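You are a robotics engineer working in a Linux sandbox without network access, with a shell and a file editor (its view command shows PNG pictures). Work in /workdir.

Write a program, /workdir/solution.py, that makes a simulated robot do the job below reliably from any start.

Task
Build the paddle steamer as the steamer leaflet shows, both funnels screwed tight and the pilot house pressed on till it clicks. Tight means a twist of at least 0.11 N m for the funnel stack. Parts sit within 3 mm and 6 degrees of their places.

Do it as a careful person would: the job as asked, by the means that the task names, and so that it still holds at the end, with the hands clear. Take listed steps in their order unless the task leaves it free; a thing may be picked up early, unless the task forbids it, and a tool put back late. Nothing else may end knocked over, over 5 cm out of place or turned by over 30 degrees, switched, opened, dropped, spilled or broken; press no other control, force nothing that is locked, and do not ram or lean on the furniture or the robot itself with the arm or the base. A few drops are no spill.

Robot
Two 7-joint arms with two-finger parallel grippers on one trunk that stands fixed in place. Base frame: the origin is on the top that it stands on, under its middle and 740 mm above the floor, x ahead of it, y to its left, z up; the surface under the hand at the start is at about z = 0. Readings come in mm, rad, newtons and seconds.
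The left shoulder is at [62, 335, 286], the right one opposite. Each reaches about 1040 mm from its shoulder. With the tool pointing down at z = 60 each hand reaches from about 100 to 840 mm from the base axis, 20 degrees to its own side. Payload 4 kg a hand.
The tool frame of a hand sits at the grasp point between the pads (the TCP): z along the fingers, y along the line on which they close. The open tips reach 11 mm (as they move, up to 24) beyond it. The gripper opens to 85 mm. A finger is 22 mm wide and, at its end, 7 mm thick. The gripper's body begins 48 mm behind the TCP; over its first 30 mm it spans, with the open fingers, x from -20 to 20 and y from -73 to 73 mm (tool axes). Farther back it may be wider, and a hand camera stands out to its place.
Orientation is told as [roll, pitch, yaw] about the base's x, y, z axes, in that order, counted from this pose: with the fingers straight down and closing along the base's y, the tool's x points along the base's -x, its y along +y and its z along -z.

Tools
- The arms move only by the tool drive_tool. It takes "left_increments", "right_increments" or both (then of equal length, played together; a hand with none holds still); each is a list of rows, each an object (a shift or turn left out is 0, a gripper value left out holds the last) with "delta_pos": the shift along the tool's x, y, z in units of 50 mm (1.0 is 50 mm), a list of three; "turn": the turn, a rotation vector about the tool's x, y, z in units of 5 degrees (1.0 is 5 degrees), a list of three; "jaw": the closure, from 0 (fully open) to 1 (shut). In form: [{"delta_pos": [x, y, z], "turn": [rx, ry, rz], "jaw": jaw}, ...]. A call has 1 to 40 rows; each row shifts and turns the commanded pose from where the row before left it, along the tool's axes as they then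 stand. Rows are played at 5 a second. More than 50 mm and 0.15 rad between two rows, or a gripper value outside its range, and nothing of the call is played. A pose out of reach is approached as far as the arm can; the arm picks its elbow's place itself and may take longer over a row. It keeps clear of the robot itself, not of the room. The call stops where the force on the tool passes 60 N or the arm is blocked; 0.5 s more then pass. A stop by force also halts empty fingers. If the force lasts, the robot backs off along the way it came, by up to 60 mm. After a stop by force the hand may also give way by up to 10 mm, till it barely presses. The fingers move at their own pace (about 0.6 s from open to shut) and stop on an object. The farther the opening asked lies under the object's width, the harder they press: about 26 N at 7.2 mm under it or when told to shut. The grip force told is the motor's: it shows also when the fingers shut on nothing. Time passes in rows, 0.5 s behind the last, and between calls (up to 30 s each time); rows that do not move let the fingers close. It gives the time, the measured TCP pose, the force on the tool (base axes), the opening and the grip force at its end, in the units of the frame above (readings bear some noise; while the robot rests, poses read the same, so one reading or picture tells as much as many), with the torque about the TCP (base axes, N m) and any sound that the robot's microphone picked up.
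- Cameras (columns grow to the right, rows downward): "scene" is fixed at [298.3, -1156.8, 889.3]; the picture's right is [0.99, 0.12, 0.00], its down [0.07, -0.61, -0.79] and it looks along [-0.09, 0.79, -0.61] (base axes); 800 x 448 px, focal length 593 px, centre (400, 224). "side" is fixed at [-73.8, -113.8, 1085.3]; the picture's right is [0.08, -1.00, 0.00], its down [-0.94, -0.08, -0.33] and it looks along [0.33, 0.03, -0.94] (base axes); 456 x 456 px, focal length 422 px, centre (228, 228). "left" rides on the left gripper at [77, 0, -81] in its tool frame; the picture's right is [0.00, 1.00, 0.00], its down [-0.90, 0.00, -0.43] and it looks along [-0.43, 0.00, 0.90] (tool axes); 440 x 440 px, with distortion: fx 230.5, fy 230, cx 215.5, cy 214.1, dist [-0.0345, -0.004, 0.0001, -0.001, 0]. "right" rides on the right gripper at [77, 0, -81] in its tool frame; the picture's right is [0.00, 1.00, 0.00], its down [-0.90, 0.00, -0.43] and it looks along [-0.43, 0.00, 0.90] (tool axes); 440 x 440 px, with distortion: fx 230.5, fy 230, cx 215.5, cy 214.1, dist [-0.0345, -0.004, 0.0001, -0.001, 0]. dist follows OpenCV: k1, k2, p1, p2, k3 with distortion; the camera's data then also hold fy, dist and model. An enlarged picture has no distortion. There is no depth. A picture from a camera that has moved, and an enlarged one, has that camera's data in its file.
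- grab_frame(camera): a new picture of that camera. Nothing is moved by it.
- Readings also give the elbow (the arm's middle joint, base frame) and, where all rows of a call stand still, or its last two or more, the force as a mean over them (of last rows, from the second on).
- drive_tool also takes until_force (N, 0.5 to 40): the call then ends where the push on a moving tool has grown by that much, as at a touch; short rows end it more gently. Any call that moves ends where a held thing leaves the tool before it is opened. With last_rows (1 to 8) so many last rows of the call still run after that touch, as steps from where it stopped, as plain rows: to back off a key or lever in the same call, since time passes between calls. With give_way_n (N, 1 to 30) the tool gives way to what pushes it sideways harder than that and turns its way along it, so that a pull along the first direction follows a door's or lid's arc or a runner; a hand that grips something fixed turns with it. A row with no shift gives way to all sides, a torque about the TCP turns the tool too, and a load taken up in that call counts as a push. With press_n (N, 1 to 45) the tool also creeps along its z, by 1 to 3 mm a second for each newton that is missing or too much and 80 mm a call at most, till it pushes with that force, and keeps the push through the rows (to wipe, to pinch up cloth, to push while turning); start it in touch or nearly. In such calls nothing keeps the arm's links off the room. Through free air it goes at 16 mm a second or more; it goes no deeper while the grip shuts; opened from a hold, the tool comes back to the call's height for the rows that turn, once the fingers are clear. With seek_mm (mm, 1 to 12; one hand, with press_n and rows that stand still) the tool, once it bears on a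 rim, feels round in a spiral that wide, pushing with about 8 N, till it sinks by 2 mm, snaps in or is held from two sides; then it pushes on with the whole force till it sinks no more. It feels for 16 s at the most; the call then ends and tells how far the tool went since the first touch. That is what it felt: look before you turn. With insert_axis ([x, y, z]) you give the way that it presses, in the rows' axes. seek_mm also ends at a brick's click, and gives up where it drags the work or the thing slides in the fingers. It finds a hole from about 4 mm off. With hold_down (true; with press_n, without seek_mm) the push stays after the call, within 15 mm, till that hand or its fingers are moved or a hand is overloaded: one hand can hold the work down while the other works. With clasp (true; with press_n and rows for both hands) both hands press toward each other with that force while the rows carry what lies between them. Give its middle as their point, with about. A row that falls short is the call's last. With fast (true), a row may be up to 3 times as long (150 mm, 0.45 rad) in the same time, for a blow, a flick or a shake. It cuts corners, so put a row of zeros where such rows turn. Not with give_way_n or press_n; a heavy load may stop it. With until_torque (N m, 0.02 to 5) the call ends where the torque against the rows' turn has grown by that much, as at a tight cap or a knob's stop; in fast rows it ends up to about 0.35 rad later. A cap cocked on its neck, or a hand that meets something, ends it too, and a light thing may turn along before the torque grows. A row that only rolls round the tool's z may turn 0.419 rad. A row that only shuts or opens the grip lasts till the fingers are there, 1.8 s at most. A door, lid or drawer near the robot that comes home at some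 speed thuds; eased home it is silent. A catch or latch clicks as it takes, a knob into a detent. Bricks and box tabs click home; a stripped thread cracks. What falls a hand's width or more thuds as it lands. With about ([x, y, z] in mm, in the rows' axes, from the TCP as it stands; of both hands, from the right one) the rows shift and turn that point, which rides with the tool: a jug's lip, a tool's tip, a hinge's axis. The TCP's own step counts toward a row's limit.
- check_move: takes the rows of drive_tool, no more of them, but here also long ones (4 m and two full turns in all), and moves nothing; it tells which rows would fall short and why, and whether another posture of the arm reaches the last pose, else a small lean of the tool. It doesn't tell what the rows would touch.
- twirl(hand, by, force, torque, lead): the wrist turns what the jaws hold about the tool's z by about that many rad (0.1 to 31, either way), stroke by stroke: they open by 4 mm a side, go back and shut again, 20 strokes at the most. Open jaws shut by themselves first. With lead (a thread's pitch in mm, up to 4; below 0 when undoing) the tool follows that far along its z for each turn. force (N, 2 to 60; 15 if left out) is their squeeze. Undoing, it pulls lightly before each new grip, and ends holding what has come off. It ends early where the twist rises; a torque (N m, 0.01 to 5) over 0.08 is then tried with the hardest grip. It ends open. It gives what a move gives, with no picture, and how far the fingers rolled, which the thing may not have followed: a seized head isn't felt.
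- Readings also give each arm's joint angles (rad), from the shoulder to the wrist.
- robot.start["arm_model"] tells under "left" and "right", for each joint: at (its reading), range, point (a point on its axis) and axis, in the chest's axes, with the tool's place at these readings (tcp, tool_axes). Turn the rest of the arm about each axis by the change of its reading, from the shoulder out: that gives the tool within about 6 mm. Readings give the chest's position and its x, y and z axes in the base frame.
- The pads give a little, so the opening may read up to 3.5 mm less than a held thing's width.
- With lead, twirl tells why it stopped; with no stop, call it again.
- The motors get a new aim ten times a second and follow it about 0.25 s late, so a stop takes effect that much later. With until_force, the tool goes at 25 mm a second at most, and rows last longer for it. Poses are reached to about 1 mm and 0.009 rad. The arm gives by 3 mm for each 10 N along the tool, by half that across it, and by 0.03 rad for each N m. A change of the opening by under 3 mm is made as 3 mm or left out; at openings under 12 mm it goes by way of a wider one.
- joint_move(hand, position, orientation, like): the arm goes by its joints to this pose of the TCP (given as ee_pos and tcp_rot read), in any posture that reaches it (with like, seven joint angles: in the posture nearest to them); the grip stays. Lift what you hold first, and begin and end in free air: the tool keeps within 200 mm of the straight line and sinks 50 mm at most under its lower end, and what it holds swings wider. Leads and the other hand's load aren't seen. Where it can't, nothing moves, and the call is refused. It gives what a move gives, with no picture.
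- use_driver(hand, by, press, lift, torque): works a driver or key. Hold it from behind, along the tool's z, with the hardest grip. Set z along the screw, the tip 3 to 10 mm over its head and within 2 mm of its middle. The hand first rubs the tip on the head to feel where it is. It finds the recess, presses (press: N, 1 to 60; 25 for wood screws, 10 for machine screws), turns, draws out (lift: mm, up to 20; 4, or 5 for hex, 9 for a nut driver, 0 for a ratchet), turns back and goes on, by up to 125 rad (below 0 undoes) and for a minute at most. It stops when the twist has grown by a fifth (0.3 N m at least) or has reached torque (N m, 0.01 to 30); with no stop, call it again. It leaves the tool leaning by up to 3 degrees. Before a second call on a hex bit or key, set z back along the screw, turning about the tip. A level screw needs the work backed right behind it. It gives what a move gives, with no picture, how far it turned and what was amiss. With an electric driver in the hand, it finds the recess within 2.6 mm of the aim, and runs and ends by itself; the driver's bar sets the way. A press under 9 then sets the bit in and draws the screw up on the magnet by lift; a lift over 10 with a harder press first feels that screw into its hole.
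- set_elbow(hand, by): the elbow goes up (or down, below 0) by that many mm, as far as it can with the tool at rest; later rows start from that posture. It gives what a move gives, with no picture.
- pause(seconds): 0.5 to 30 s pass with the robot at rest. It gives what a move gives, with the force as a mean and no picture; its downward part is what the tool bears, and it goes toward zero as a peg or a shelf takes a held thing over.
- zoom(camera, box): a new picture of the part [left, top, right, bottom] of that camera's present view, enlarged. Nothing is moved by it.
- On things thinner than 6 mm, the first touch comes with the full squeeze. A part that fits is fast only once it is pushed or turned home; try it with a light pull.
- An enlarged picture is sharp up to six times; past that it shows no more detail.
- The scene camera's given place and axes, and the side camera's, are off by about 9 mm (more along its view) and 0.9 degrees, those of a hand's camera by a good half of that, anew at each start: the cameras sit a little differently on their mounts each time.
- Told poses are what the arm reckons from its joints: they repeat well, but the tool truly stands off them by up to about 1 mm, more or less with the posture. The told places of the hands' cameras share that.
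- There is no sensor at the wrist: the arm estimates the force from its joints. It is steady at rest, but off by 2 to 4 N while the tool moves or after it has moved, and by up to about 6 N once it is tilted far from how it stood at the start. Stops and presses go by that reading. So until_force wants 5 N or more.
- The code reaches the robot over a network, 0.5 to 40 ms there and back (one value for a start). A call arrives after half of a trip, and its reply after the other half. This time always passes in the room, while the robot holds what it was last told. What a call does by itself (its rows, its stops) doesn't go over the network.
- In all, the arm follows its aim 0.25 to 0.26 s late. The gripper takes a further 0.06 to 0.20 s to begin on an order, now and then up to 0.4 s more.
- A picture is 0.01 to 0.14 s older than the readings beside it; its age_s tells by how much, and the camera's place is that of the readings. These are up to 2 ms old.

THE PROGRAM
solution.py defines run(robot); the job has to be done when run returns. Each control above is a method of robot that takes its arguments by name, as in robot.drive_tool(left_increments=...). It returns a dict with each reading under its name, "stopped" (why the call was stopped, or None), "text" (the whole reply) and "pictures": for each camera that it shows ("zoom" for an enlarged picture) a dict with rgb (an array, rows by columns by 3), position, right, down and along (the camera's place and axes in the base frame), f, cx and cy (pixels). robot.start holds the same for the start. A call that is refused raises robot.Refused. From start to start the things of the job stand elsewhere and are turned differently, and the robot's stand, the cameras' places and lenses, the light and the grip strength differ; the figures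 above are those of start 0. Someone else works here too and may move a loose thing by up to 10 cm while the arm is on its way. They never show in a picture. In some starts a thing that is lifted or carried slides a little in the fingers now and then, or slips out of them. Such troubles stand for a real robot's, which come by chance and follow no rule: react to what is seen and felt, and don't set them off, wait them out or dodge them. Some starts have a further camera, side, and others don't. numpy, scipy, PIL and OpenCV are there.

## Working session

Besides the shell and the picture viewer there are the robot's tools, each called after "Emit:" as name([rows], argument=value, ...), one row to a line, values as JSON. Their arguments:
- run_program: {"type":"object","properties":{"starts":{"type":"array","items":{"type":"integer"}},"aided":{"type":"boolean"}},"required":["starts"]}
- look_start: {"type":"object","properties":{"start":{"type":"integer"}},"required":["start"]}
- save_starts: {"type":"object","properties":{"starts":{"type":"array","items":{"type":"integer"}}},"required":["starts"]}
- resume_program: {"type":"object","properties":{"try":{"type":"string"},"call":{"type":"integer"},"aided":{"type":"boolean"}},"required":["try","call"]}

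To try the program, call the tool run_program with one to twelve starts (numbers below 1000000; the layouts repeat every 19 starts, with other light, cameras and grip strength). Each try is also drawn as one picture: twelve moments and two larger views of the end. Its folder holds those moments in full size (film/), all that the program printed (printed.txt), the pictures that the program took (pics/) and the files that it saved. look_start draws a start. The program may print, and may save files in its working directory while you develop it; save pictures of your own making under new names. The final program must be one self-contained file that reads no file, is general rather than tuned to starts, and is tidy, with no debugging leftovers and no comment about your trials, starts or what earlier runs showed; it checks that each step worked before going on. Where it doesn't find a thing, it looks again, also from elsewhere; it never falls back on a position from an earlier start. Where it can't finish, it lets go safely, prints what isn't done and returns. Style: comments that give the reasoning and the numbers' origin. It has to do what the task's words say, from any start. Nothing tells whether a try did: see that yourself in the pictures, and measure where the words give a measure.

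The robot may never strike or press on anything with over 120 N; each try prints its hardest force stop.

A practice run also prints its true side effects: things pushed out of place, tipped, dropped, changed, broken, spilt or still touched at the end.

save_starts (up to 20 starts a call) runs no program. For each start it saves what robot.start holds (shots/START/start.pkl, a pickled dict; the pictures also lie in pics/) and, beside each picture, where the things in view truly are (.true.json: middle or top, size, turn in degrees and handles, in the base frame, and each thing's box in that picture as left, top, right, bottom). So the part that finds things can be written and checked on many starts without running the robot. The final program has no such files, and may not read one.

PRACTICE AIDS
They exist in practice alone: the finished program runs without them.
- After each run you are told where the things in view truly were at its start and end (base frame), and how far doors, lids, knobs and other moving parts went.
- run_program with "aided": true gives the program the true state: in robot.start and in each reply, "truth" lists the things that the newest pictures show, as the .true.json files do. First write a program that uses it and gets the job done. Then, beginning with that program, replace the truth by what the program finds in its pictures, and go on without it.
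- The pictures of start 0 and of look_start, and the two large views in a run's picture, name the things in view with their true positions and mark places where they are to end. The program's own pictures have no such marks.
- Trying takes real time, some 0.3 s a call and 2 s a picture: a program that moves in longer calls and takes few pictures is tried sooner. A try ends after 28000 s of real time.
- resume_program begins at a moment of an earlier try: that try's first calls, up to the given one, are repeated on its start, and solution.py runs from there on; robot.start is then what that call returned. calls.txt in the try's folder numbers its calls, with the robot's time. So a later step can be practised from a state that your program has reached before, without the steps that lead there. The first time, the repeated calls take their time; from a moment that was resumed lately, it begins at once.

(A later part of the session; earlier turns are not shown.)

```bash
cd /workdir && cat src/d_vision.py src/f_world.py
```

```text
# ----------------------------------------------------------------------------------------------
# Vision. Colours tell roughly where a part lies; its edges then give its pose to tenths of a mm.
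# ----------------------------------------------------------------------------------------------

# Each camera is balanced so that the table looks like TABLE_RGB. Then every paint keeps to these ranges
# of hue (degrees), saturation and value; paints that look different in the shade have a second row.
TABLE_RGB = np.array([110, 125, 95])
PAINT_RANGES = [(TABLE, 75, 106, 0.14, 0.5, 25, 400), (BOARD, 22, 36, 0.15, 0.38, 42, 168),
                (BLUE, 180, 230, 0.17, 2, 12, 400), (RED, -10, 12.5, 0.33, 2, 25, 400), (RED, -10, 21, 0.4, 2, 14, 56),
                (WHITE, -99, 400, -1, 0.14, 135, 400), (WHITE, 34, 74, 0.08, 0.42, 35, 150),
                (WOOD, 28, 50, 0.38, 0.7, 35, 200), (WOOD, 29, 54, 0.14, 0.5, 155, 400),
                (ORANGE, 26, 40, 0.52, 2, 30, 400), (BROWN, 13, 28, 0.37, 0.8, 16, 185),
                (YELLOW, 41, 68, 0.36, 2, 100, 400), (YELLOW, 26, 50, 0.62, 2, 30, 160),
                (BLACK, -99, 400, -1, 0.12, 1, 140), (BLACK, -99, 400, -1, 0.36, 1, 42),
                (PANE, 180, 260, 0.1, 2, 1, 400), (PANE, -99, 400, -1, 2, 1, 55)]
OPPONENT = np.array([[0.33, 0.33, 0.33], [0.9, -0.9, 0], [0.45, 0.45, -0.9]], np.float32)


def paint_shares(rgb):
    """For each pixel and each paint, from 0 to 1, how well the one matches the other."""
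    hue, saturation, value = cv2.split(cv2.cvtColor(rgb.astype(np.float32), cv2.COLOR_RGB2HSV))
    hue, value = (hue + 60) % 360 - 60, np.log(value + 2)
    shares = np.zeros((PANE + 1, *hue.shape), np.float32)
    for paint, h0, h1, s0, s1, v0, v1 in PAINT_RANGES:
        inside = np.minimum.reduce([(hue - h0) / 4, (h1 - hue) / 4, (saturation - s0) / 0.04, (s1 - saturation) / 0.04,
                                    (value - np.log(v0)) / 0.15, (np.log(v1) - value) / 0.15])
        shares[paint] = np.maximum(shares[paint], np.clip(inside + 0.5, 0, 1))
    return np.moveaxis(shares, 0, -1)


def colour_balance(views):
    """The gains that give the table, the largest green thing in these views, its standard colour."""
    rgb = np.concatenate([view.rgb[::3, ::3].reshape(-1, 3) for view in views]).astype(np.float32)
    hue, saturation, value = cv2.cvtColor(rgb[None], cv2.COLOR_RGB2HSV)[0].T
    green = (hue > 62) & (hue < 160) & (saturation > 0.12) & (value > 35)
    if green.mean() < 0.03:
        raise Trouble("the table is not in view")
    gains = TABLE_RGB / np.median(rgb[green], 0)
    return TABLE_RGB / np.median(rgb[paint_shares(rgb[None] * gains)[0, :, TABLE] > 0.5], 0)


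# Measured edge points: where they are predicted, the directions across them, how far off they were found (mm),
# their weights, mm per pixel, whether the direction leads out of the outline (1) or into it (-1), and the light.
Edges = collections.namedtuple("Edges", "points directions offsets weights scale side light")


class View:
    """An enlarged picture from a hand's camera. screen: the robot, and whatever it holds."""

    def __init__(self, arm, picture, screen):
        self.arm, self.tool = arm, arm.tool
        axes = Rotation.from_matrix(np.c_[picture["right"], picture["down"], picture["along"]]).as_matrix()
        self.told = pose(picture["position"], axes)
        self.focal, self.centre = picture["f"], np.array([picture["cx"], picture["cy"]]) - 0.5
        self.rgb = picture["rgb"]
        self.size = np.array(self.rgb.shape[1::-1])
        self.screen = screen
        self.slip = np.zeros(6)  # how far the tool stands off its told pose; set by a fit

    @property
    def camera(self):
        return nudged(self.tool, self.slip) @ inverse(self.tool) @ self.told @ nudged(np.eye(4), self.arm.camera_error)

    def smooth(self):
        return cv2.GaussianBlur(self.rgb.astype(np.float32), (0, 0), 0.8)

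    def paints(self):
        """At half size. Burnt-out white is kept white."""
        return paint_shares(np.minimum(self.smooth[::2, ::2] * self.arm.balance, 255 * self.arm.balance.min()))

    def project(self, points):
        """Pixels and depths."""
        p = apply(inverse(self.camera), points)
        return p[..., :2] / np.maximum(p[..., 2:], 1) * self.focal + self.centre, p[..., 2]

    def shows(self, pixels, border=0):
        return ((pixels > border) & (pixels < self.size - 1 - border)).all(-1)

    def cells(self, pixels):
        """Rows and columns in the half-size maps."""
        cells = np.clip(pixels / 2 + 0.5, 0, (self.size - 1) // 2).astype(int)
        return cells[..., 1], cells[..., 0]

    def on_level(self, pixels, height):
        """Where the rays through the pixels reach a height."""
        camera = self.camera
        rays = (pixels - self.centre) / self.focal @ camera[:3, :2].T + camera[:3, 2]
        return camera[:3, 3] + rays * ((height - camera[2, 3]) / np.minimum(rays[..., 2], -0.1))[..., None]

    def unexplained(self, things, sought, room, level):
        """Where, at half size, the view is free down to a level and none of these things shows.
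        A board's face is background to a part."""
        grid = np.stack(np.meshgrid(*[np.arange(2.5, size, 6) for size in self.size]), -1)
        covered = (self.screen + room).hide(self.camera[:3, 3], self.on_level(grid, level))
        covered = cv2.dilate(covered.astype(np.uint8), np.ones((3, 3), np.uint8))
        covered = cv2.resize(covered, self.paints.shape[1::-1], interpolation=cv2.INTER_NEAREST)
        for thing in things:
            for colour, corners in thing.kind.shape.outlines:
                pixels, depths = self.project(apply(thing.pose, corners))
                if (colour != BOARD or sought is TRAY) and depths.min() > 20:
                    cv2.fillConvexPoly(covered, cv2.convexHull(np.round(pixels * 2).astype(np.int32)), 1, shift=2)
        return cv2.dilate(covered, np.ones((3, 3), np.uint8)) == 0

    def edges(self, shape, T, span, others):
        """Looks up to span mm to either side of the shape's predicted edges for steps in colour."""
        camera = self.camera
        eye = camera[:3, 3]
        points, tangents, outward, colours = shape.contour(apply(inverse(T), eye[None])[0])
        points, tangents = apply(T, points), tangents @ T[:3, :3].T
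        pixels, depths = self.project(points)
        along, scale = self.project(points + 0.1 * tangents)[0] - pixels, depths / self.focal
        keep = (depths > 30) & self.shows(pixels, 6) & (norm(along) * scale > 0.03)
        keep[keep] = ~(others + self.screen).near(eye, points[keep]).hide(eye, points[keep])
        if keep.sum() < 5:
            return None
        points, pixels, along, scale = points[keep], pixels[keep], unit(along[keep]), scale[keep]
        across = along[:, ::-1] * [1, -1]
        directions = np.c_[across, -(across * (pixels - self.centre)).sum(1) / self.focal] @ camera[:3, :3].T
        reach = int(max(3, span / np.median(scale)))
        steps = np.arange(-reach - 3, reach + 4)
        places = pixels[:, None] + steps[:, None] * across[:, None]
        profile = sum(cv2.remap(self.smooth, (places + k * along[:, None]).astype(np.float32), None, cv2.INTER_LINEAR,
                                borderMode=cv2.BORDER_REPLICATE) for k in (-2, 0, 2)) @ OPPONENT.T / 3
        slope = norm(profile[:, 3:-1] - profile[:, 1:-3])
        peaks = (slope[:, 1:-1] >= slope[:, 2:]) & (slope[:, 1:-1] > slope[:, :-2])
        # An edge of the outline is trusted more if the part's own paint ends there.
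        paint = self.paints[(*self.cells(places), colours[keep, None])]
        side = np.sign((outward[keep] @ T[:3, :3].T * directions).sum(1))
        trust, steps = np.maximum((paint[:, :-6] - paint[:, 6:]) * side[:, None], 0), steps[3:-3]
        nearness = np.exp(-0.5 * (steps / (0.6 * reach)) ** 2)
        best = (np.minimum(slope[:, 1:-1], 25) * peaks * nearness * (0.5 + trust)).argmax(1)
        rows = np.arange(len(points))
        before, peak, after = (slope[rows, best + k] for k in range(3))
        offsets = steps[best] + 0.5 * (before - after) / np.minimum(before - 2 * peak + after, -1e-6)
        # The grain makes steps of up to 2 levels; soft shadows make more where it is brighter.
        found, light = peaks[rows, best], profile[:, reach:reach + 7, 0].max(1)
        weights = np.clip((peak - 2 - light / 70) / (3 + light / 20), 0, 1) * found
        weights *= 0.3 + trust[rows, best] if span > 1.5 else 1
        return Edges(points, directions, offsets * scale * found, weights, scale, side, light)


def belief(T, shift, turn, axes=np.eye(3)):
    """A pose known beforehand, to so many mm along and so many rad about the axes."""
    rows = np.kron(np.eye(2), axes.T) / np.r_[shift * np.ones(3), turn * np.ones(3)][:, None]
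    return T, rows.T @ rows


def fit(shape, T, views, span, others, prior=None, ground=None, calibrate=False):
    """Moves a pose till the shape's edges lie on those in the views (Gauss-Newton), searching span mm wide at
    first and less as it settles. Told tool poses are off by about 0.4 mm (1.5 between the arms), so all but the
    last may give by that much: the result is then in step with the hand as it stands. With ground, it is to
    touch those solids; with calibrate, the camera's mount is fitted too.
    Gives the pose and the share of the predicted edges that were found within about a pixel or 0.4 mm;
    those missing in deep shadow count for little."""
    if not views:
        return T, 0.0
    arm = views[-1].arm
    slack = {id(view.tool): [0.4, 0.0007] if view.arm is arm else [1.5, 0.002] for view in reversed(views)}
    stations, loose = list(slack), np.repeat(list(slack.values()), 3)
    slips, share = np.zeros((len(stations), 6)), 0.0
    loose[:6] *= 1 if calibrate else 1e-3
    stiffness = 1 / np.r_[[30] * 3, [0.5] * 3, np.repeat([5, 0.01], 3) * (1 if calibrate else 1e-5), loose] ** 2
    for _ in range(40):
        normal = np.diag(stiffness)
        pull = -stiffness * np.r_[np.zeros(6), arm.camera_error * calibrate, slips.ravel()]
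        if prior:
            normal[:6, :6] += prior[1]
            pull[:6] += prior[1] @ difference(prior[0], T)
        corners = apply(T, shape.corners)
        hits, moves, floor = [], [], corners[:, 2].min()
        if ground:
            gaps = ground.clearance(corners[::3], reach=25)
            row, gap = np.r_[Z, np.cross(corners[::3][gaps.argmin()] - T[:3, 3], Z)], gaps.min()
            row = row / np.hypot(1, max(gap, 0) / 4)  # it may lie on something unknown, but never in something
            normal[:6, :6] += np.outer(row, row)
            pull[:6] -= row * gap * row[2]
        for view in views:
            station = stations.index(id(view.tool))
            view.slip = slips[station]
            found, camera = view.edges(shape, T, span, others), view.camera
            view.slip = np.zeros(6)
            if found is None:
                continue
            points, directions, offsets, weights, scale, side, light = found
            hit = np.clip(1.5 - np.abs(offsets) / np.maximum(scale, 0.4), 0, 1) * (weights > 0.2)
            hits.append([hit.sum(), np.maximum(hit, np.clip(light / 20 - 0.5, 0.25, 1)).sum()])
            rows = np.zeros((len(points), len(pull)))
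            rows[:, :6] = np.c_[directions, np.cross(points - T[:3, 3], directions)]
            rows[:, 6:12] = -np.c_[directions @ camera[:3, :3], np.cross(points - camera[:3, 3], directions) @ camera[:3, :3]]
            rows[:, 12 + 6 * station:][:, :6] = -np.c_[directions, np.cross(points - view.tool[:3, 3], directions)]
            # Neighbouring points err alike, so a view counts as 24 points at most. Edges at a thing's foot
            # count less, as they run into its shadow.
            width = np.maximum(span / 3, 0.5 * scale)
            weights = weights / (1 + (offsets / width) ** 2) / (0.1 ** 2 + (0.4 * scale) ** 2)
            weights *= min(1, 24 / len(points)) * np.where((points[:, 2] < floor + 1.5) & (floor < 20), 0.3, 1)
            moves.append(rows)
            # Blur and glare make a whole outline look a little too large or small, which must not pass for
            # a change of distance: as much of the offsets as such a swelling explains is taken out.
            give = weights * side / (weights @ side ** 2 + 1 / (0.08 ** 2 + (0.25 * scale.mean()) ** 2))
            weighted = (rows - np.outer(side, give @ rows)).T * weights
            normal += weighted @ rows
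            pull += weighted @ offsets
        if not hits:
            return T, 0.0
        step = np.linalg.solve(normal, pull).reshape(-1, 6)
        T, slips, share = nudged(T, step[0]), slips + step[2:], np.divide(*np.sum(hits, 0))
        arm.camera_error = arm.camera_error + step[1] * calibrate
        moved = np.abs(np.concatenate(moves) @ step.ravel()).mean()
        if span < 1 and moved < 0.02:
            break
        if span >= 1 and moved < span / 25:
            span *= 0.6
    return T, share


def paint_match(shape, poses, views, masks, count=110):
    """For each pose the area (mm2, summed over the views) whose paint matches, less the area that doesn't
    (the table or a board in its place counts fully against)."""
    score, cumulated = np.zeros(len(poses)), np.cumsum(shape.areas)
    picked = np.searchsorted(cumulated, (np.arange(count) * 0.618034 % 1) * cumulated[-1])
    for view, mask in zip(views, masks):
        pixels, depths = view.project(apply(poses, shape.middle[None]))
        rows = np.flatnonzero(view.shows(pixels[:, 0], -shape.radius * view.focal / np.maximum(depths[:, 0], 50)[:, None]))
        pixels, depths = view.project(apply(poses[rows], shape.points[picked]))
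        eyes = np.einsum("nij,ni->nj", poses[rows, :3, :3], view.camera[:3, 3] - poses[rows, :3, 3])
        facing = np.maximum((unit(eyes[:, None] - shape.points[picked]) * shape.normals[picked]).sum(-1), 0)
        cells = view.cells(pixels)
        area = facing * view.shows(pixels) * mask[cells] * cumulated[-1] / count
        match = view.paints[(*cells, shape.colours[picked])]
        against = 0.4 + 0.6 * np.maximum(view.paints[(*cells, TABLE)], view.paints[(*cells, BOARD)])
        score[rows] += (area * (match - (1 - match) * against)).sum(1)
    return score


def paint_seen(shape, T, views, others):
    """By paint, the area of a shape that is in plain sight in the views, and how much of that matches."""
    points, normals = apply(T, shape.points + 0.3 * shape.normals), shape.normals @ T[:3, :3].T
    seen, matched = np.zeros((2, PANE + 1))
    for view in views:
        eye, (pixels, depths) = view.camera[:3, 3], view.project(points)
        area = shape.areas * np.maximum((unit(eye - points) * normals).sum(1), 0) * view.shows(pixels) * (depths > 20)
        facing = points[area > 0]
        area[area > 0] *= ~(others + view.screen + shape.core.at(T)).near(eye, facing).hide(eye, facing)
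        seen += np.bincount(shape.colours, area, PANE + 1)
        matched += np.bincount(shape.colours, area * view.paints[(*view.cells(pixels), shape.colours)], PANE + 1)
    return seen, matched


def guesses(kind, views, masks, rng, count=4000):
    """Random resting poses, each with one spot of the kind's main colour on a pixel of that colour."""
    shape, found = kind.shape, []
    lit = [np.argwhere(mask & (view.paints[..., kind.colour] > 0.6))[:, ::-1] * 2.0 for view, mask in zip(views, masks)]
    total = sum(map(len, lit))
    rests = np.array([swing(up, Z) for ups in kind.rests for up in ups])
    floors = (rests @ shape.corners.T)[:, 2].min(1)
    for view, pixels in zip(views, lit):
        n = count * len(pixels) // max(total, 1)
        rest = rng.integers(len(rests), size=n) * (rng.random(n) < 0.8)
        axes = rot(Z, rng.uniform(0, 2 * np.pi, n)) @ rests[rest]
        # It lies on the table, a board or a board's rails, or now and then on something higher.
        height = np.where(rng.random(n) < 0.9, rng.choice(LEVELS, n, p=[0.24, 0.48, 0.24, 0.04]), rng.uniform(0, 100, n)) - floors[rest]
        weights = shape.areas * (shape.colours == kind.colour)
        spots = rng.choice(len(weights), (n, 3), p=weights / weights.sum())
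        spots = spots[np.arange(n), (shape.normals[spots] * axes[:, None, 2]).sum(-1).argmax(1)]  # facing up
        spots = np.einsum("nij,nj->ni", axes, shape.points[spots])
        if n:
            found.append(pose(view.on_level(rng.choice(pixels, n), height + spots[:, 2]) - spots, axes))
    return np.concatenate(found) if found else np.zeros((0, 4, 4))


def climb(shape, poses, judge, rng, rounds=9):
    """Improves the best poses by random small changes; gives a few that differ from each other."""
    scores, middle = judge(poses), pose(shape.middle)
    for k in range(rounds + 1):
        order, kept = np.argsort(-scores)[:400], []
        marks = apply(poses[order], shape.middle + np.array([X, -X, Z]) * shape.radius / 2)
        while len(order) and len(kept) < max(5, 40 * 0.75 ** k):
            kept.append(order[0])
            apart = norm(marks - marks[0]).max(1) > 0.3 * shape.radius
            order, marks = order[apart], marks[apart]
        poses, scores = poses[kept], scores[kept]
        if k == rounds:
            return poses[scores > 0.3 * max(scores[0], 0)]
        size = 0.22 * shape.radius * 0.8 ** k * rng.uniform(0.2, 1, (len(poses), 36, 1))
        steps = rng.normal(size=(len(poses), 36, 6)) * size * np.r_[1, 1, 0.5, np.array([0.7, 0.7, 1.5]) / shape.radius]
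        parents = np.repeat(poses, 36, 0)
        children = nudged(parents @ middle, steps.reshape(-1, 6)) @ inverse(middle)
        poses, scores = np.concatenate([poses, children]), np.concatenate([scores, judge(children)])

# ----------------------------------------------------------------------------------------------
# The world: the room round the table, and where the things on it lie.
# ----------------------------------------------------------------------------------------------

FAR = 3000
# The trunk between the arms: its foot, the plate on that, and the pole that leans back from it.
TRUNK = (block([-47, -47, 0], [47, 47, 85], True) + block([-115, -31, 78], [76, 31, 114])
         + rod(80 * Z, np.array([-200, 0, 800.0]), 38))


def room_solids(left, right, back, leaflets=()):
    """The table, a wall on the left and at the back, the saw table on the right (200 mm high with its
    boxes, more at its mitre gauge) and leaflets that lean back by 27 degrees."""
    solids = (TRUNK + block([-FAR, -FAR, -FAR], [FAR, FAR, 0]) + block([-FAR, left, 0], [FAR, FAR, FAR])
              + block([back, -FAR, 0], [FAR, FAR, FAR]) + block([-FAR, -FAR, 0], [FAR, right, 200])
              + block([-FAR, -FAR, 0], [120, right - 30, 250]))
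    for foot, half in leaflets:
        solids += block([0, -half, 0], [200, half, 300]).at(foot @ pose(axes=rot(Y, rad(27))))
    return solids


# Till the room has been seen: keep high above the table, and within what any stand of the robot leaves free.
UNSEEN_ROOM = room_solids(545, -440, 660, [(pose([440, 0, 0]), FAR)])


def measure_room(views):
    """The room, from a plan of the table top that is put together from the views."""
    cell = 2.0
    xs, ys = np.arange(130, 580, cell), np.arange(-800, 900, cell)
    ground = np.stack(np.meshgrid(xs, ys, [0], indexing="ij"), -1)[:, :, 0]
    plan = np.zeros((3, len(xs), len(ys)))
    for view in views:
        pixels, _ = view.project(ground)
        shows, paints = view.shows(pixels), view.paints[view.cells(pixels)]
        plan += np.array([paints[..., TABLE], paints[..., [WHITE, WOOD]].max(-1), np.ones(shows.shape)]) * shows
    green, paper = plan[:2] / np.maximum(plan[2], 1)
    strips = ys[ndimage.median_filter(green[xs < 430].mean(0), 7) > 0.35]
    if len(strips) * cell < 150:
        raise Trouble("the table's edges were not seen")
    # A leaflet's foot is a line 420 mm long, nearly along y, with paper behind it and none in front.
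    step = ndimage.correlate1d(paper, np.r_[-np.ones(3), 0, np.ones(3)] / 3, axis=0)
    step *= np.outer(xs > 380, (ys > strips.min()) & (ys < strips.max()))
    slopes = np.linspace(-0.08, 0.08, 21)
    lines = np.array([ndimage.uniform_filter1d(
        cv2.warpAffine(step, np.array([[1, 0, 0], [-slope, 1, slope * len(ys) / 2]]), step.shape[::-1]),
        int(420 / cell), axis=1, mode="constant") for slope in slopes])
    leaflets = []
    while lines.max() > 0.3:
        k, i, j = np.unravel_index(lines.argmax(), lines.shape)
        foot = [xs[i] + slopes[k] * (j - len(ys) / 2) * cell, ys[j], 0]
        leaflets.append((pose(foot, rot(Z, -slopes[k])), 235))
        lines[:, :, np.abs(ys - ys[j]) < 380] = 0
    back = max([foot[0, 3] + 190 for foot, _ in leaflets], default=600)
    return room_solids(strips.max() - 3, strips.min() - 3, back, leaflets)


class Thing:
    """A part or a board, and where it was last seen."""

    def __init__(self, kind, T):
        self.kind, self.pose = kind, T
        self.seat = None  # its pose in the hull's frame, once it is built in
        self.lost = False  # it is no longer where it was last seen
        self.fast = False  # it is screwed tight or has clicked

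    @property
    def middle(self):
        return apply(self.pose, self.kind.shape.middle[None])[0]

    @property
    def corners(self):
        return apply(self.pose, self.kind.shape.corners)

    @property
    def solids(self):
        return self.kind.shape.solids.at(self.pose)


def solids_of(things):
    return sum((thing.solids for thing in things), Solids())


def showing(views, shape, T):
    """The views that have some of the shape in them."""
    return [view for view in views if view.shows(view.project(apply(T, shape.corners[::7]))[0], 6).mean() > 0.12]


def tidied(kind, T):
    """Of the poses that can't be told from T, the one whose z, and then whose x, points up most."""
    if kind.round:
        T = T @ pose(axes=rot(Z, np.arctan2(T[2, 1], T[2, 0]) * (abs(T[2, 2]) < 0.99)))
    same = T @ kind.same
    return same[(same[:, 2, 2] + 0.3 * same[:, 2, 0].round(1)).argmax()]


def nearest(kind, T, other):
    """Of the poses that can't be told from T, the one that is turned least from another pose."""
    same = T @ kind.same
    T = same[norm(difference(same, other)[:, 3:]).argmin()]
    return T @ pose(axes=rot(Z, difference(other, T)[3:] @ T[:3, 2] * kind.round))


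def on_table(T):
    """An upright pose, levelled and set on the table."""
    return pose(T[:3, 3] * [1, 1, 0], swing(T[:3, 2], Z) @ T[:3, :3])


def rest_of(kind, T):
    """The nearest way of resting: its quarter turns from upright, and T tipped onto it if that is near."""
    axes, middle = tidied(kind, T)[:3, :3], pose(kind.shape.middle)
    rank, up = max(((rank, axes @ up) for rank, ups in enumerate(kind.rests) for up in ups), key=lambda r: r[1][2])
    turn = swing(up, Z) if degrees_between(up, Z) < 25 else np.eye(3)
    return rank, pose((T @ middle)[:3, 3], turn @ T[:3, :3]) @ inverse(middle)


# A fit's merit is its share of edges found plus half its share of paint that matches. A true pose gets
# 1.1 to 1.5 from close by and less from afar; a wrong pose on the right part gets up to 0.85.
Sighting = collections.namedtuple("Sighting", "merit pose")
UNSEEN, POSSIBLE, LIKELY, SURE = Sighting(0.0, None), 0.78, 0.92, 1.08


def better(*sightings):
    return max(sightings, key=lambda sighting: sighting.merit)


def sighting(kind, T, share, views, others):
    """How well a fitted pose is borne out. Short of a perfect outline, its main paint and any red have to
    show in their places; a narrow band or a flag blurs into what is behind it, so little is asked of those."""
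    seen, matched = paint_seen(kind.shape, T, views, others)
    wrong = any(seen[paint] > 0.04 * seen.sum() and matched[paint] < least * seen[paint]
                for paint, least in ((kind.colour, 0.25), (RED, 0.1)))
    if seen.sum() < 0.02 * kind.shape.areas.sum() or (share < 0.9 and wrong):
        return UNSEEN
    merit = share + 0.5 * matched.sum() / seen.sum()
    return Sighting(merit, T) if merit > POSSIBLE else UNSEEN


def settle(kind, starts, views, others, room, span):
    """Fits a thing at rest from each of the starting poses, and gives the best sighting.
    Most things lie flat on the table, a board or its rails, so that fit is preferred to a free one."""
    shape, ground = kind.shape, room + others

    def sightings(start, span):
        near, (rank, level) = showing(views, shape, start), rest_of(kind, start)
        corners = apply(level, shape.corners)
        # What is under its middle, give or take a little, bears it.
        under = corners.mean(0) * [1, 1, 0] + (LEVELS - 1)[:, None, None] * Z + QUARTERS[:, 0] * shape.radius / 8
        drop = corners[:, 2].min() - LEVELS[ground.clearance(under).min(1) < 0].max(initial=0) * bool(kind.pinches)
        flat, grounded = shifted(level, -drop * Z), abs(drop) < 10 or not kind.pinches
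        # From above, a block looks much the same either way up; it is far more often upright.
        odds = (1.02, 1, 0.95)[rank]
        if near and grounded:
            prior = belief(flat, [20, 20, 0.7], [0.003, 0.003, 0.4])
            merit, T = sighting(kind, *fit(shape, flat, near, span, others, prior), near, others)
            yield Sighting(merit * odds * 1.02, T)
        if near and kind.pinches:
            T, share = fit(shape, start, near, span, others, belief(level, 10, [0.03, 0.03, 0.3]), ground)
            # A small part can't stand at a slight lean.
            if not (grounded and rank == 0 and shape.radius < 45 and abs(T[2, 2]) > np.cos(rad(8)) and kind is not WHEEL):
                merit, T = sighting(kind, T, share, near, others)
                yield Sighting(merit * odds, T)

    # Where the views can't tell two starts apart, the first one stands.
    best = better(UNSEEN, *(Sighting(merit * (0.985 if k else 1), T) for k, start in enumerate(starts)
                            for merit, T in sightings(start, span)))
    if 0 < best.merit < 1.4 and shape.radius < 45:  # edges lie close on a small part, and may have been mixed up
        best = better(best, *(found for start in shifted(best.pose, 1.5 * QUARTERS[:, 0]) for found in sightings(start, 2)))
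    return best


def plausible(kind, T, views, others):
    """A part that is mostly hidden, shows none of its red or hangs in the air could be fitted to much else."""
    shape, corners = kind.shape, apply(T, kind.shape.corners)
    seen, matched = paint_seen(shape, T, views, others)
    return (seen.sum() > 0.45 * paint_seen(shape, T, views, Solids())[0].sum()
            and (matched[RED] > 0.005 * seen.sum() or RED not in shape.colours)
            and (corners[:, 2].min() < LEVELS[-1] or others.clearance(corners).min() < 8))


def find(kind, views, known, room, rng):
    """Looks through the views for a thing of this kind that is none of the known ones."""
    shape, others, best = kind.shape, solids_of(known), UNSEEN

    def judge(poses):
        # Nothing reaches into the table or a wall, and few things lie higher than a board's rails.
        floor = (poses[:, 2, :3] @ shape.corners[::5].T).min(1) + poses[:, 2, 3]
        odd = np.maximum(-floor - 1, 0) / 10 + np.clip(floor - 17, 0, 10) / 100
        odd += 10 * (room.clearance(apply(poses, shape.middle[None])[:, 0]) < 1)
        return paint_match(shape, poses, views, masks) - odd * shape.areas.sum() / 4

    # First only against the table; then also against the foot of the leaflets, whose print can mislead;
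    # last also in front of the known things.
    for level, things in ((3, known), (45, known), (3, [thing for thing in known if thing.kind is kind])):
        masks = [view.unexplained(things, kind, room, level) for view in views]
        poses = guesses(kind, views, masks, rng)
        for T in climb(shape, poses, judge, rng)[:3] if len(poses) else ():
            starts = [tidied(kind, T @ turn) for turn in kind.alike]
            found = settle(kind, starts, views, others, room, 2 + shape.radius / 20)
            if found.merit * 0.985 > best.merit and (not kind.pinches or plausible(kind, found.pose, views, others)):
                best = found
        if best.merit > SURE:
            break
    return best


# Large things are looked for first, so that their colours can't pass for a small one's.
KIT = [HULL, SALOON, DECK, BERTH, ROOF, WHEEL, TRAY, TRAY, HOUSE, FUNNEL, FUNNEL, BARREL, BARREL, FLAGSTAFF]
```

```bash
cd /workdir && cat src/h_eyes.py; cat dev/gv.py dev/lib.py dev/why.py dev/tr.sh dev/seats.sh dev/lg.sh
```

```text
# ----------------------------------------------------------------------------------------------
# Getting about, and keeping track of the things on the table.
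# ----------------------------------------------------------------------------------------------

# Directions to look from: straight above, and rings at 70, 55 and 40 degrees over the table.
SIGHTS = np.concatenate([[rot(Y, 0.03) @ Z]] + [ANY_TURN[::2] @ rot(Y, rad(slant)) @ Z for slant in (20, 35, 50)])


class Scout(Robot):
    """The robot with what it knows of the room and the things in it."""

    def __init__(self, robot):
        super().__init__(robot)
        self.rng = np.random.default_rng(0)
        self.room, self.things, self.hull = UNSEEN_ROOM, [], None

    def standing(self, *but):
        return [thing for thing in self.things if not thing.lost and thing not in (*but, *(arm.held for arm in self.arms))]

    @property
    def top(self):
        return max([POST_TOP] + [thing.corners[:, 2].max() for thing in self.standing()])

    def solids(self, arm, *but):
        """All that this arm has to keep off while the other one is parked."""
        return self.room + self.other(arm).body(PARKED) + solids_of(self.standing(*but))

    def airspace(self, arm):
        """Things may be moved at any time, so crossing moves keep over the tallest of them everywhere."""
        other = self.other(arm)
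        return self.room + other.body(other.joints) + block([-FAR, -FAR, 0], [FAR, FAR, self.top])

    def rise(self, arm):
        high = risen(arm.aim, arm.balls, self.top)
        if high[2, 3] > arm.aim[2, 3] + 8 and self.drive(arm, high):
            raise Trouble(f"the {arm.name} hand was stopped on its way up")

    def travel(self, arm, q):
        self.rise(arm)
        route = arm.route(q, self.airspace(arm), self.rng)
        if route is None:
            raise NoWay(f"the {arm.name} arm has no free way")
        for stop in route:
            self.swing_to(arm, stop)

    def park(self, arm):
        if np.abs(arm.joints - PARKED).max() > 0.2:
            self.travel(arm, PARKED)

    def go(self, arm, tools, costs=0.0, postures=None):
        """Goes to the cheapest of these tool poses that can be reached, and tells which it is."""
        self.park(self.other(arm))
        if not arm.held and arm.gap < FULL_OPEN - 5:  # open fingers hide the least
            self.rise(arm)
            self.jaws(arm, FULL_OPEN)
        solids = self.airspace(arm)
        if postures is None:
            postures, more = arm.postures(tools[:, None], solids)
            costs = costs + more + np.where(arm.hand_clearance(tools, arm.balls, solids) > 12, 0, np.inf)
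        for k in np.argsort(costs)[:min(np.isfinite(costs).sum(), 6)]:
            with contextlib.suppress(NoWay):
                self.travel(arm, arm.follow(postures[k], tools[k]))
                return k
        raise NoWay(f"the {arm.name} arm can't get there")

    def zoom(self, arm, low, side, held_hides=True):
        picture = self.call(arm, "zoom", camera=arm.name, box=[*map(float, low), *map(float, np.add(low, side))])
        other = self.other(arm)
        screen = hand_screen(arm.gap, 3 if held_hides else -3).at(arm.tool)
        screen += arm.links(arm.joints) + other.body(other.joints) + TRUNK
        if arm.held and held_hides:
            screen += arm.held.kind.shape.solids.at(arm.tool @ arm.grip)
        return View(arm, picture["pictures"]["zoom"], screen)

    def snap(self, arm, points, border, held_hides=True):
        """Enlarged pictures of the points and a border (mm) round them; a long stretch takes two."""
        p = apply(inverse(arm.tool @ CAMERA_MOUNT), points)
        pixels, size = p[:, :2] / np.maximum(p[:, 2:], 1) * arm.focal + arm.centre, arm.picture_size
        shown = (np.abs(pixels - size / 2) < size / 2).all(1)
        if not shown.any():
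            return []
        pixels, pad = pixels[shown], 6 + border * arm.focal / np.median(p[shown, 2])
        along = pixels[:, np.ptp(pixels, axis=0).argmax()]
        near = along < (along.min() + along.max()) / 2
        views = []
        for part in (pixels[near], pixels[~near]) if np.ptp(along) > 150 else (pixels,):
            side = np.clip(np.ptp(part, axis=0).max() + 2 * pad, size / 6, size)
            views.append(self.zoom(arm, np.clip((part.min(0) + part.max(0) - side) / 2, 0, size - side), side, held_hides))
        return views

    def look(self, arm, middle, direction, distance, wrist=None):
        """Brings the camera to where it sees a place from about that direction, from farther off if need be.
        The place comes to lie a little above the picture's middle, clear of the fingers."""
        axes = np.array([swing(Z, -sight) for sight in SIGHTS])[:, None] @ ANY_TURN[::2] @ rot(X, -0.2)
        eyes = middle + (distance + np.array([0, 45, 90]))[:, None, None] * SIGHTS
        tools = (pose(eyes[:, :, None], axes) @ inverse(CAMERA_MOUNT)).reshape(-1, 4, 4)
        blocked = (self.room + self.other(arm).body(PARKED) + arm.column).hide(middle + 20 * Z, eyes[0])
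        costs = np.repeat(np.add.outer([0, 1.5, 3], degrees_between(SIGHTS, direction) / 12 + 10 * blocked), 12)
        costs += np.maximum(tilt(tools) - 60, 0) / 20
        if wrist is not None:
            costs += np.nan_to_num(np.abs(arm.solve(tools, np.zeros(len(tools)))[:, 6] - wrist))
        self.go(arm, tools, costs)

    def sweep(self, *arms):
        """Pictures of each arm's half of the table. The camera looks back towards the robot, so that the
        fingers hide nothing, from stations that are within the free space of any stand."""
        views = []
        for arm in arms:
            for y in (410, 270, 130) if arm.side > 0 else (-370, -235, -100):
                self.go(arm, pose([330, y, 370], rot(Z, np.pi) @ rot(Y, rad([0, 8])) @ TOOL_DOWN), np.array([0, 1]))
                views += [self.zoom(arm, (left, 18), 250) for left in (0, 190)]
        return views

    def calibrate(self, arm, views):
        """Finds how the camera sits on its mount, from the hull seen from four sides with the wrist turned."""
        for _ in range(3):
            T = find(HULL, views, [], self.room, self.rng).pose
            if T is None:
                views = self.sweep(arm, self.other(arm))
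                continue
            taken = []
            for way, wrist in ((Z, 0), (0.6 * Y + Z, -1.5), (Z - 0.6 * X, 0), (Z - 0.6 * Y, 1.5)):
                self.look(arm, T[:3, 3] + 40 * Z, T[:3, :3] @ way, 270, wrist)
                views = [view for x in (-100, 0, 100) for view in self.snap(arm, apply(T, np.array([[x, 0, 40]])), 64)]
                taken += views
            prior = belief(on_table(T), [50, 50, 0.5], [0.002, 0.002, 1])
            if fit(HULL.shape, prior[0], taken, 16, Solids(), prior, calibrate=True)[1] > 0.8:
                return
            arm.camera_error = np.zeros(6)  # the hull was moved meanwhile
        raise Trouble("the hull was not found")

    def survey(self):
        """Finds the room and all the things in it."""
        for arm in self.arms:  # a hand may start close over a leaflet
            self.drive(arm, shifted(arm.aim, [-30, 0, 60]), step=45)
        views = []
        for arm in self.arms:
            own = self.sweep(arm)
            arm.balance = colour_balance(own)
            views += own
        self.room = measure_room(views)
        for arm in reversed(self.arms):
            self.calibrate(arm, views)
        self.room = measure_room(views)
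        for kind in KIT:
            merit, T = find(kind, views, self.standing(), self.room, self.rng)
            thing = Thing(kind, pose([300, 0, 0]))
            if merit:
                self.put(thing, T)
            thing.lost = merit < LIKELY
            self.things.append(thing)
        self.hull = self.things[0]
        for thing in self.things:
            if thing.lost:
                with contextlib.suppress(Trouble):  # it is looked for again when its turn comes
                    self.regain(thing)
            elif thing.kind in KIT[1:KIT.index(TRAY)]:  # only now is it known what they lie on
                self.track(thing, views, 6, thing.kind.alike)

    def two_views(self, place, distance, border):
        """Pictures of a place from two sides, by the hand on that side of the table."""
        arm, views = min(self.arms, key=lambda arm: abs(place[1] - 0.5 * arm.shoulder[1])), []
        for way in (Z + 0.4 * X, Z - 0.4 * arm.side * Y):
            with contextlib.suppress(NoWay):
                self.look(arm, place, way, distance)
                views += self.snap(arm, place[None], border)
        return views

    def guise(self, thing):
        """What a thing looks like, and the other things. The hull is seen together with what is built in,
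        save the wheel, which spins."""
        riders = tuple(part for part in self.things
                       if thing is self.hull and part.seat is not None and part.kind is not WHEEL)
        return steamer_kind(riders) if riders else thing.kind, self.standing(thing, *riders)

    def regain(self, thing):
        """Looks for a lost thing: where it is thought to be, over the whole table, and then place by place."""
        (kind, others), near = self.guise(thing), thing.middle * [1, 1, 0]
        others = [other for other in others if not (thing is self.hull and other.seat is not None)]
        places = np.array(list(itertools.product((130, 390), range(-560, 700, 205), [0])), float)
        places = places[self.room.clearance(places + 30 * Z) > -60]
        for place in [near, None, *places[np.argsort(norm(places - near))]]:
            views = self.sweep(*self.arms) if place is None else self.two_views(place, 340, 165)
            merit, T = find(kind, views, others, self.room, self.rng)
            if 0 < merit < SURE:
                views = self.two_views(Thing(kind, T).middle, 200 + kind.shape.radius, 30 + kind.shape.radius)
                merit, T = find(kind, views, others, self.room, self.rng)
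            if merit > LIKELY:
                return self.put(thing, T)
        raise Trouble(f"the {kind.name} is nowhere to be seen")

    def track(self, thing, views, span, turns=np.eye(4)[None]):
        """Fits a thing to fresh views, and tells whether it is still about there."""
        kind, others = self.guise(thing)
        merit, T = settle(kind, thing.pose @ turns, views, solids_of(others), self.room, span)
        if merit:
            self.put(thing, T)
        if merit and kind is not thing.kind:  # the parts have some play, so the hull's own edges have the last word
            prior = belief(T, 0.7, [0.002, 0.002, 0.01])
            self.put(thing, fit(HULL.shape, T, views, 1.5, solids_of(self.standing(thing)), prior)[0])
        return merit > 0

    def put(self, thing, T):
        """Notes a new pose; all that is on board goes with the hull."""
        for part in self.standing(thing) if thing is self.hull else ():
            seat = inverse(thing.pose) @ part.pose if part.seat is None else part.seat
            x, y, z = apply(seat, part.kind.shape.middle[None])[0]
            if abs(x) < 160 and abs(y) < 38 and z > 24:
                part.pose = T @ seat
        thing.pose, thing.lost = on_table(T) if thing.kind is TRAY else T, False
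# gv.py cols run e..: grip checks: the first start (yellow) and the best result (cyan)
import sys; sys.path.insert(0,'/workdir/dev')
from lib import *
import re
ims=[]
for a in sys.argv[2:]:
    if 'start' in a: R=Run(a); log=open(R.dir+'/log.txt').read(); continue
    k=int(a); n=int(re.search(rf'e{k}\+(\d+) grip',log)[1]); es=R.E[k:k+n+1]; best=max(es,key=lambda e:e['out'][1]); sh=KS[es[0]['kind']].shape
    for i in es[0]['views']:
        v=R.view(i); im=(255*(v.rgb/255.)**.7).astype('u1'); z=max(1,round(440/len(im))); im=cv2.resize(im,None,fx=z,fy=z,interpolation=2)
        for T,c in ((es[0]['out'][0],(255,255,0)),(best['out'][0],(0,255,255))):
            m=v.edges(sh,T,1,Solids())
            if m is not None:
                for u in v.project(m[0])[0]: cv2.circle(im,tuple(int(x) for x in ((u+.5)*z-.5)*16),18,c,-1,cv2.LINE_AA,4)
        cv2.putText(im,f"{R.n} e{k} {es[0]['out'][1]:.2f} {best['out'][1]:.2f}",(4,20),0,.7,(255,255,0),2); ims.append(im)
grid(ims,int(sys.argv[1]),size=int(os.environ.get('S',0)) or 330)
import sys,pickle,glob,time,json,os;sys.path.insert(0,'/workdir/dev')
for _f in sorted(glob.glob('/workdir/src/*.py')): exec(compile(open(_f).read(),_f,'exec'))
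from showtag import grid
np.set_printoptions(precision=2,suppress=True,linewidth=200)
RUNS=sorted(glob.glob('/workdir/runs/00[89]_*'))
KINDS={'steamer hull':HULL,'saloon block':SALOON,'promenade deck':DECK,'berth block':BERTH,'steamer roof':ROOF,'paddle wheel':WHEEL,'toy barrel':BARREL,'toy flagstaff':FLAGSTAFF,'funnel stack':FUNNEL,'pilot house':HOUSE,'fittings board':TRAY,'deck board':TRAY}
def loadviews(r):
    n=int(r.split('start')[1]);st=pickle.load(open(f'/workdir/shots/{n%19}/start.pkl','rb'));arms={h:Arm(st,h) for h in ('left','right')};out=[];last=None
    for a in arms.values(): a.joints=PARKED.copy();a.tool=a.forward(a.joints)[2]
    for s in pickle.load(open(r+'/shots.pkl','rb')):
        a=arms[s['hand']]
        if np.abs(a.joints-s['q']).max()>.01: a.tool=pose(*s['pose']);a.joints=np.array(s['q'])
        a.gap=s['gap'];v=View(a,s['zoom'],arms['left'].column+arms['right'].column);v.tag=s['tag'];out.append(v)
    for a in arms.values(): a.balance=colour_balance([v for v in out if v.arm is a and v.tag=='tile'])
    return arms,out,pickle.load(open(r+'/truth.pkl','rb'))
def overlay(v,items,k=1,gamma=.8,crop=None):
    im=(255*(v.rgb/255.)**gamma).astype('u1');im=cv2.resize(im,None,fx=k,fy=k,interpolation=2)
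    for sh,T in items:
        m=v.edges(sh,T,1,Solids())
        if m is None: continue
        for u in v.project(m[0])[0]: cv2.circle(im,tuple(int(x) for x in ((u+.5)*k-.5)*16),10,(0,255,255),-1,cv2.LINE_AA,4)
    return im
KS=dict(HULL=HULL, TRAY=TRAY, WHEEL=WHEEL, BARREL=BARREL, FUNNEL=FUNNEL, HOUSE=HOUSE, FLAGSTAFF=FLAGSTAFF, SALOON=SALOON, DECK=DECK, BERTH=BERTH, ROOF=ROOF)
def dd(A,B): return (difference(A,B)*[1,1,1,57.3,57.3,57.3]).round(2)
class Run:
    def __init__(s,name):
        s.dir=sorted(glob.glob(f'/workdir/runs/*{name}'))[-1];d=pickle.load(open(s.dir+'/events.pkl','rb'));s.V,s.E=d['views'],d['events']
        s.files=sorted(glob.glob(s.dir+'/pics/*_zoom.png'),key=lambda f:int(os.path.basename(f).split('_')[0]));s.n=int(s.dir.split('start')[1])
        st=pickle.load(open(f'/workdir/shots/{s.n%19}/start.pkl','rb'));s.arms={h:Arm(st,h) for h in ('left','right')};s.cache={}
        for e in s.E:
            for h,(c,b) in e['cal'].items(): s.arms[h].camera_error,s.arms[h].balance=c,b
    def view(s,i):
        if i not in s.cache:
            d=s.V[i];a=s.arms[d['arm']];a.tool=d['tool'];s.cache[i]=View(a,dict(d['picture'],rgb=cv2.imread(s.files[i])[...,::-1].copy()),Solids(*d['screen']))
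        return s.cache[i]
    def args(s,k):
        e=s.E[k]
        return KS[e['kind']].shape,e['T'],[s.view(i) for i in e['views']],e['span'],Solids(*e['others']),e['prior'],e['ground'] and Solids(*e['ground'])
    def draw(s,k,which=None,T=None,z=1):
        e=s.E[k];out=[]
        for i in (e['views'] if which is None else np.array(e['views'])[which]):
            v=s.view(i);im=(255*(v.rgb/255.)**.75).astype('u1');im=cv2.resize(im,None,fx=z,fy=z,interpolation=2)
            if 'find' in e: items=[(KS[n].shape,P,Solids()) for n,P in e['known']]+([(KS[e['find']].shape,e['out'],Solids())] if e['out'] is not None else [])
            else: items=[(KS[e['kind']].shape,e['out'][0] if T is None else T,Solids(*e['others']))]
            for sh,P,o in items:
                m=v.edges(sh,P,1,o)
                if m is None: continue
                for u,off,w,sc in zip(v.project(m[0])[0],m[2],m[3],m[4]): cv2.circle(im,tuple(int(x) for x in ((u+.5)*z-.5)*16),16,(0,255,255) if abs(off)<max(sc,.4) and w>.2 else (255,0,255),-1,cv2.LINE_AA,4)
            cv2.putText(im,f'e{k} v{i}',(4,16),0,.55,(255,255,0),1);out.append(im)
        return out
def builder(R,k):
    "a Builder in the state of snapshot k"
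    d=pickle.load(open(R.dir+'/events.pkl','rb'))['states'][k]
    class Fake: start=pickle.load(open(f'/workdir/shots/{R.n%19}/start.pkl','rb'));Refused=KeyError
    b=Builder(Fake);b.room=Solids(*[np.array(x,float) for x in d['room']])
    for n,T,seat,lost in d['things']: t=Thing(KS[n],T);t.seat,t.lost=seat,lost;b.things.append(t)
    b.hull=b.things[0]
    for a,s in zip(b.arms,d['arms']):
        vars(a).update(s);a.held=None if s['held'] is None else b.things[s['held']]
    return b
# why.py run state KIND: where the planner's candidates die
import sys; sys.path.insert(0,'/workdir/dev')
from lib import *
R=Run(sys.argv[1]); b=builder(R,int(sys.argv[2])); kind=KS[sys.argv[3]]
th=[t for t in b.things if t.kind is kind and t.seat is None][int(sys.argv[4]) if len(sys.argv)>4 else 0]; th.lost=False
for t in b.things:
    if t.seat is None: print(t.kind.name,t.middle.round(1),'tilt',degrees_between(t.pose[:3,2],Z).round(1),'yaw',np.degrees(np.arctan2(t.pose[1,0],t.pose[0,0])).round(),'LOST'*bool(t.lost),end='; ')
print()
th.pose=tidied(kind,th.pose)
tools,widths,costs=grips(kind); picks=th.pose@tools
keep=(tilt(picks)<62)&(np.abs(picks[:,2,1])<.45); picks,widths=picks[keep],widths[keep]
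for a in b.arms:
    sol=b.solids(a,th); high=risen(picks,hand_balls(FULL_OPEN),b.top+30)
    q,c=a.postures(np.stack([high,nudged(picks,difference(high,picks)/2),picks],1),sol)
    hc=a.hand_clearance(high,hand_balls(40),sol)>8
    room=np.zeros(len(picks))
    for w in np.unique(widths): room[widths==w]=np.minimum(room_round(picks[widths==w],w,sol+a.column),room_round(picks[widths==w],w+4,sol+a.column))
    ok=np.isfinite(c)
    print(a.name,len(picks),'posture',ok.sum(),'high',hc.sum(),'room',(room>1.5).sum(),'best room',room.max().round(1),'posture&high',(ok&hc).sum(),'best room then',room[ok&hc].max(initial=-99).round(1),'all',(ok&hc&(room>1.5)).sum(), 'tilts',np.unique(tilt(picks[ok&hc&(room>1.5)]).round(-1)))
#!/bin/bash
# troubles and steps, one line a run
for r in "$@"; do for d in runs/$r*; do echo -n "${d#runs/}: "; grep -E '!!|# build_in|seek_mm|Traceback' $d/log.txt | sed -E 's/^ *([0-9]+) +[0-9.]+ +# build_in (...).*/\2/; s/^ *([0-9]+) +[0-9.]+ +> .*seek_mm.*/[\1 seek]/; s/^ *([0-9]+) +[0-9.]+ +!! ([a-z_]+) (Trouble|NoWay) (the )?(.*)/[\1 \2: \5]/' | tr '\n' ' ' | cut -c1-${W:-1500}; echo; done; done
#!/bin/bash
# per run: feel_down heights, offsets after seating, wrench readings, sounds
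for d in runs/$1*; do echo -n "${d#runs/}: "; grep -E "# build_in|= feel_down|# fit_on|# set_down|# press|heard:|= offset|= wrench|# review" $d/log.txt | awk -v all=${ALL:-0} '/# build_in/{printf "; %s", substr($5,1,3); show=all||($5~/FUN|FLA|HOU/)} /# review/{printf "; REV"; show=1} show&&/# fit_on/{printf " fit"} show&&/# set_down/{printf " set"} /# press/{printf " press"} /= wrench/{printf " w%s", $5} show&&/= feel_down/{printf " %.1f", $5} /heard:/{sub(/.*heard: /,""); printf " [%s]", substr($0,1,6)} show&&/= offset/{s=sprintf(" (%.1f %.1f %.1f %.1f)", $5,$6,$7,$8); if ($5<15 && s!=last) printf "%s", s; last=s}' | cut -c1-${W:-900}; echo; done
#!/bin/bash
# lg.sh run from to [width]: log lines by call number, without inner fits and joint moves
grep -v '~' runs/$1/log.txt | awk -v a=$2 -v b=$3 '$1>=a && $1<=b' | grep -v '> joint.* | *$' | sed -E 's/ M\[[^]]*\]//; s/ +/ /g; s/\[ /[/g; s/ \]/]/g; s/ \| *$//; s/ cpu0//; s/zyz\[0. 0. 0.\]//; s/\{.until_force.: ([0-9]+).0\}/u\1/; s/STOP stopped in row ([0-9]+): the force on the tool changed by as much as was asked[^|]*/TOUCH\1/' | cut -c1-${4:-200}
```

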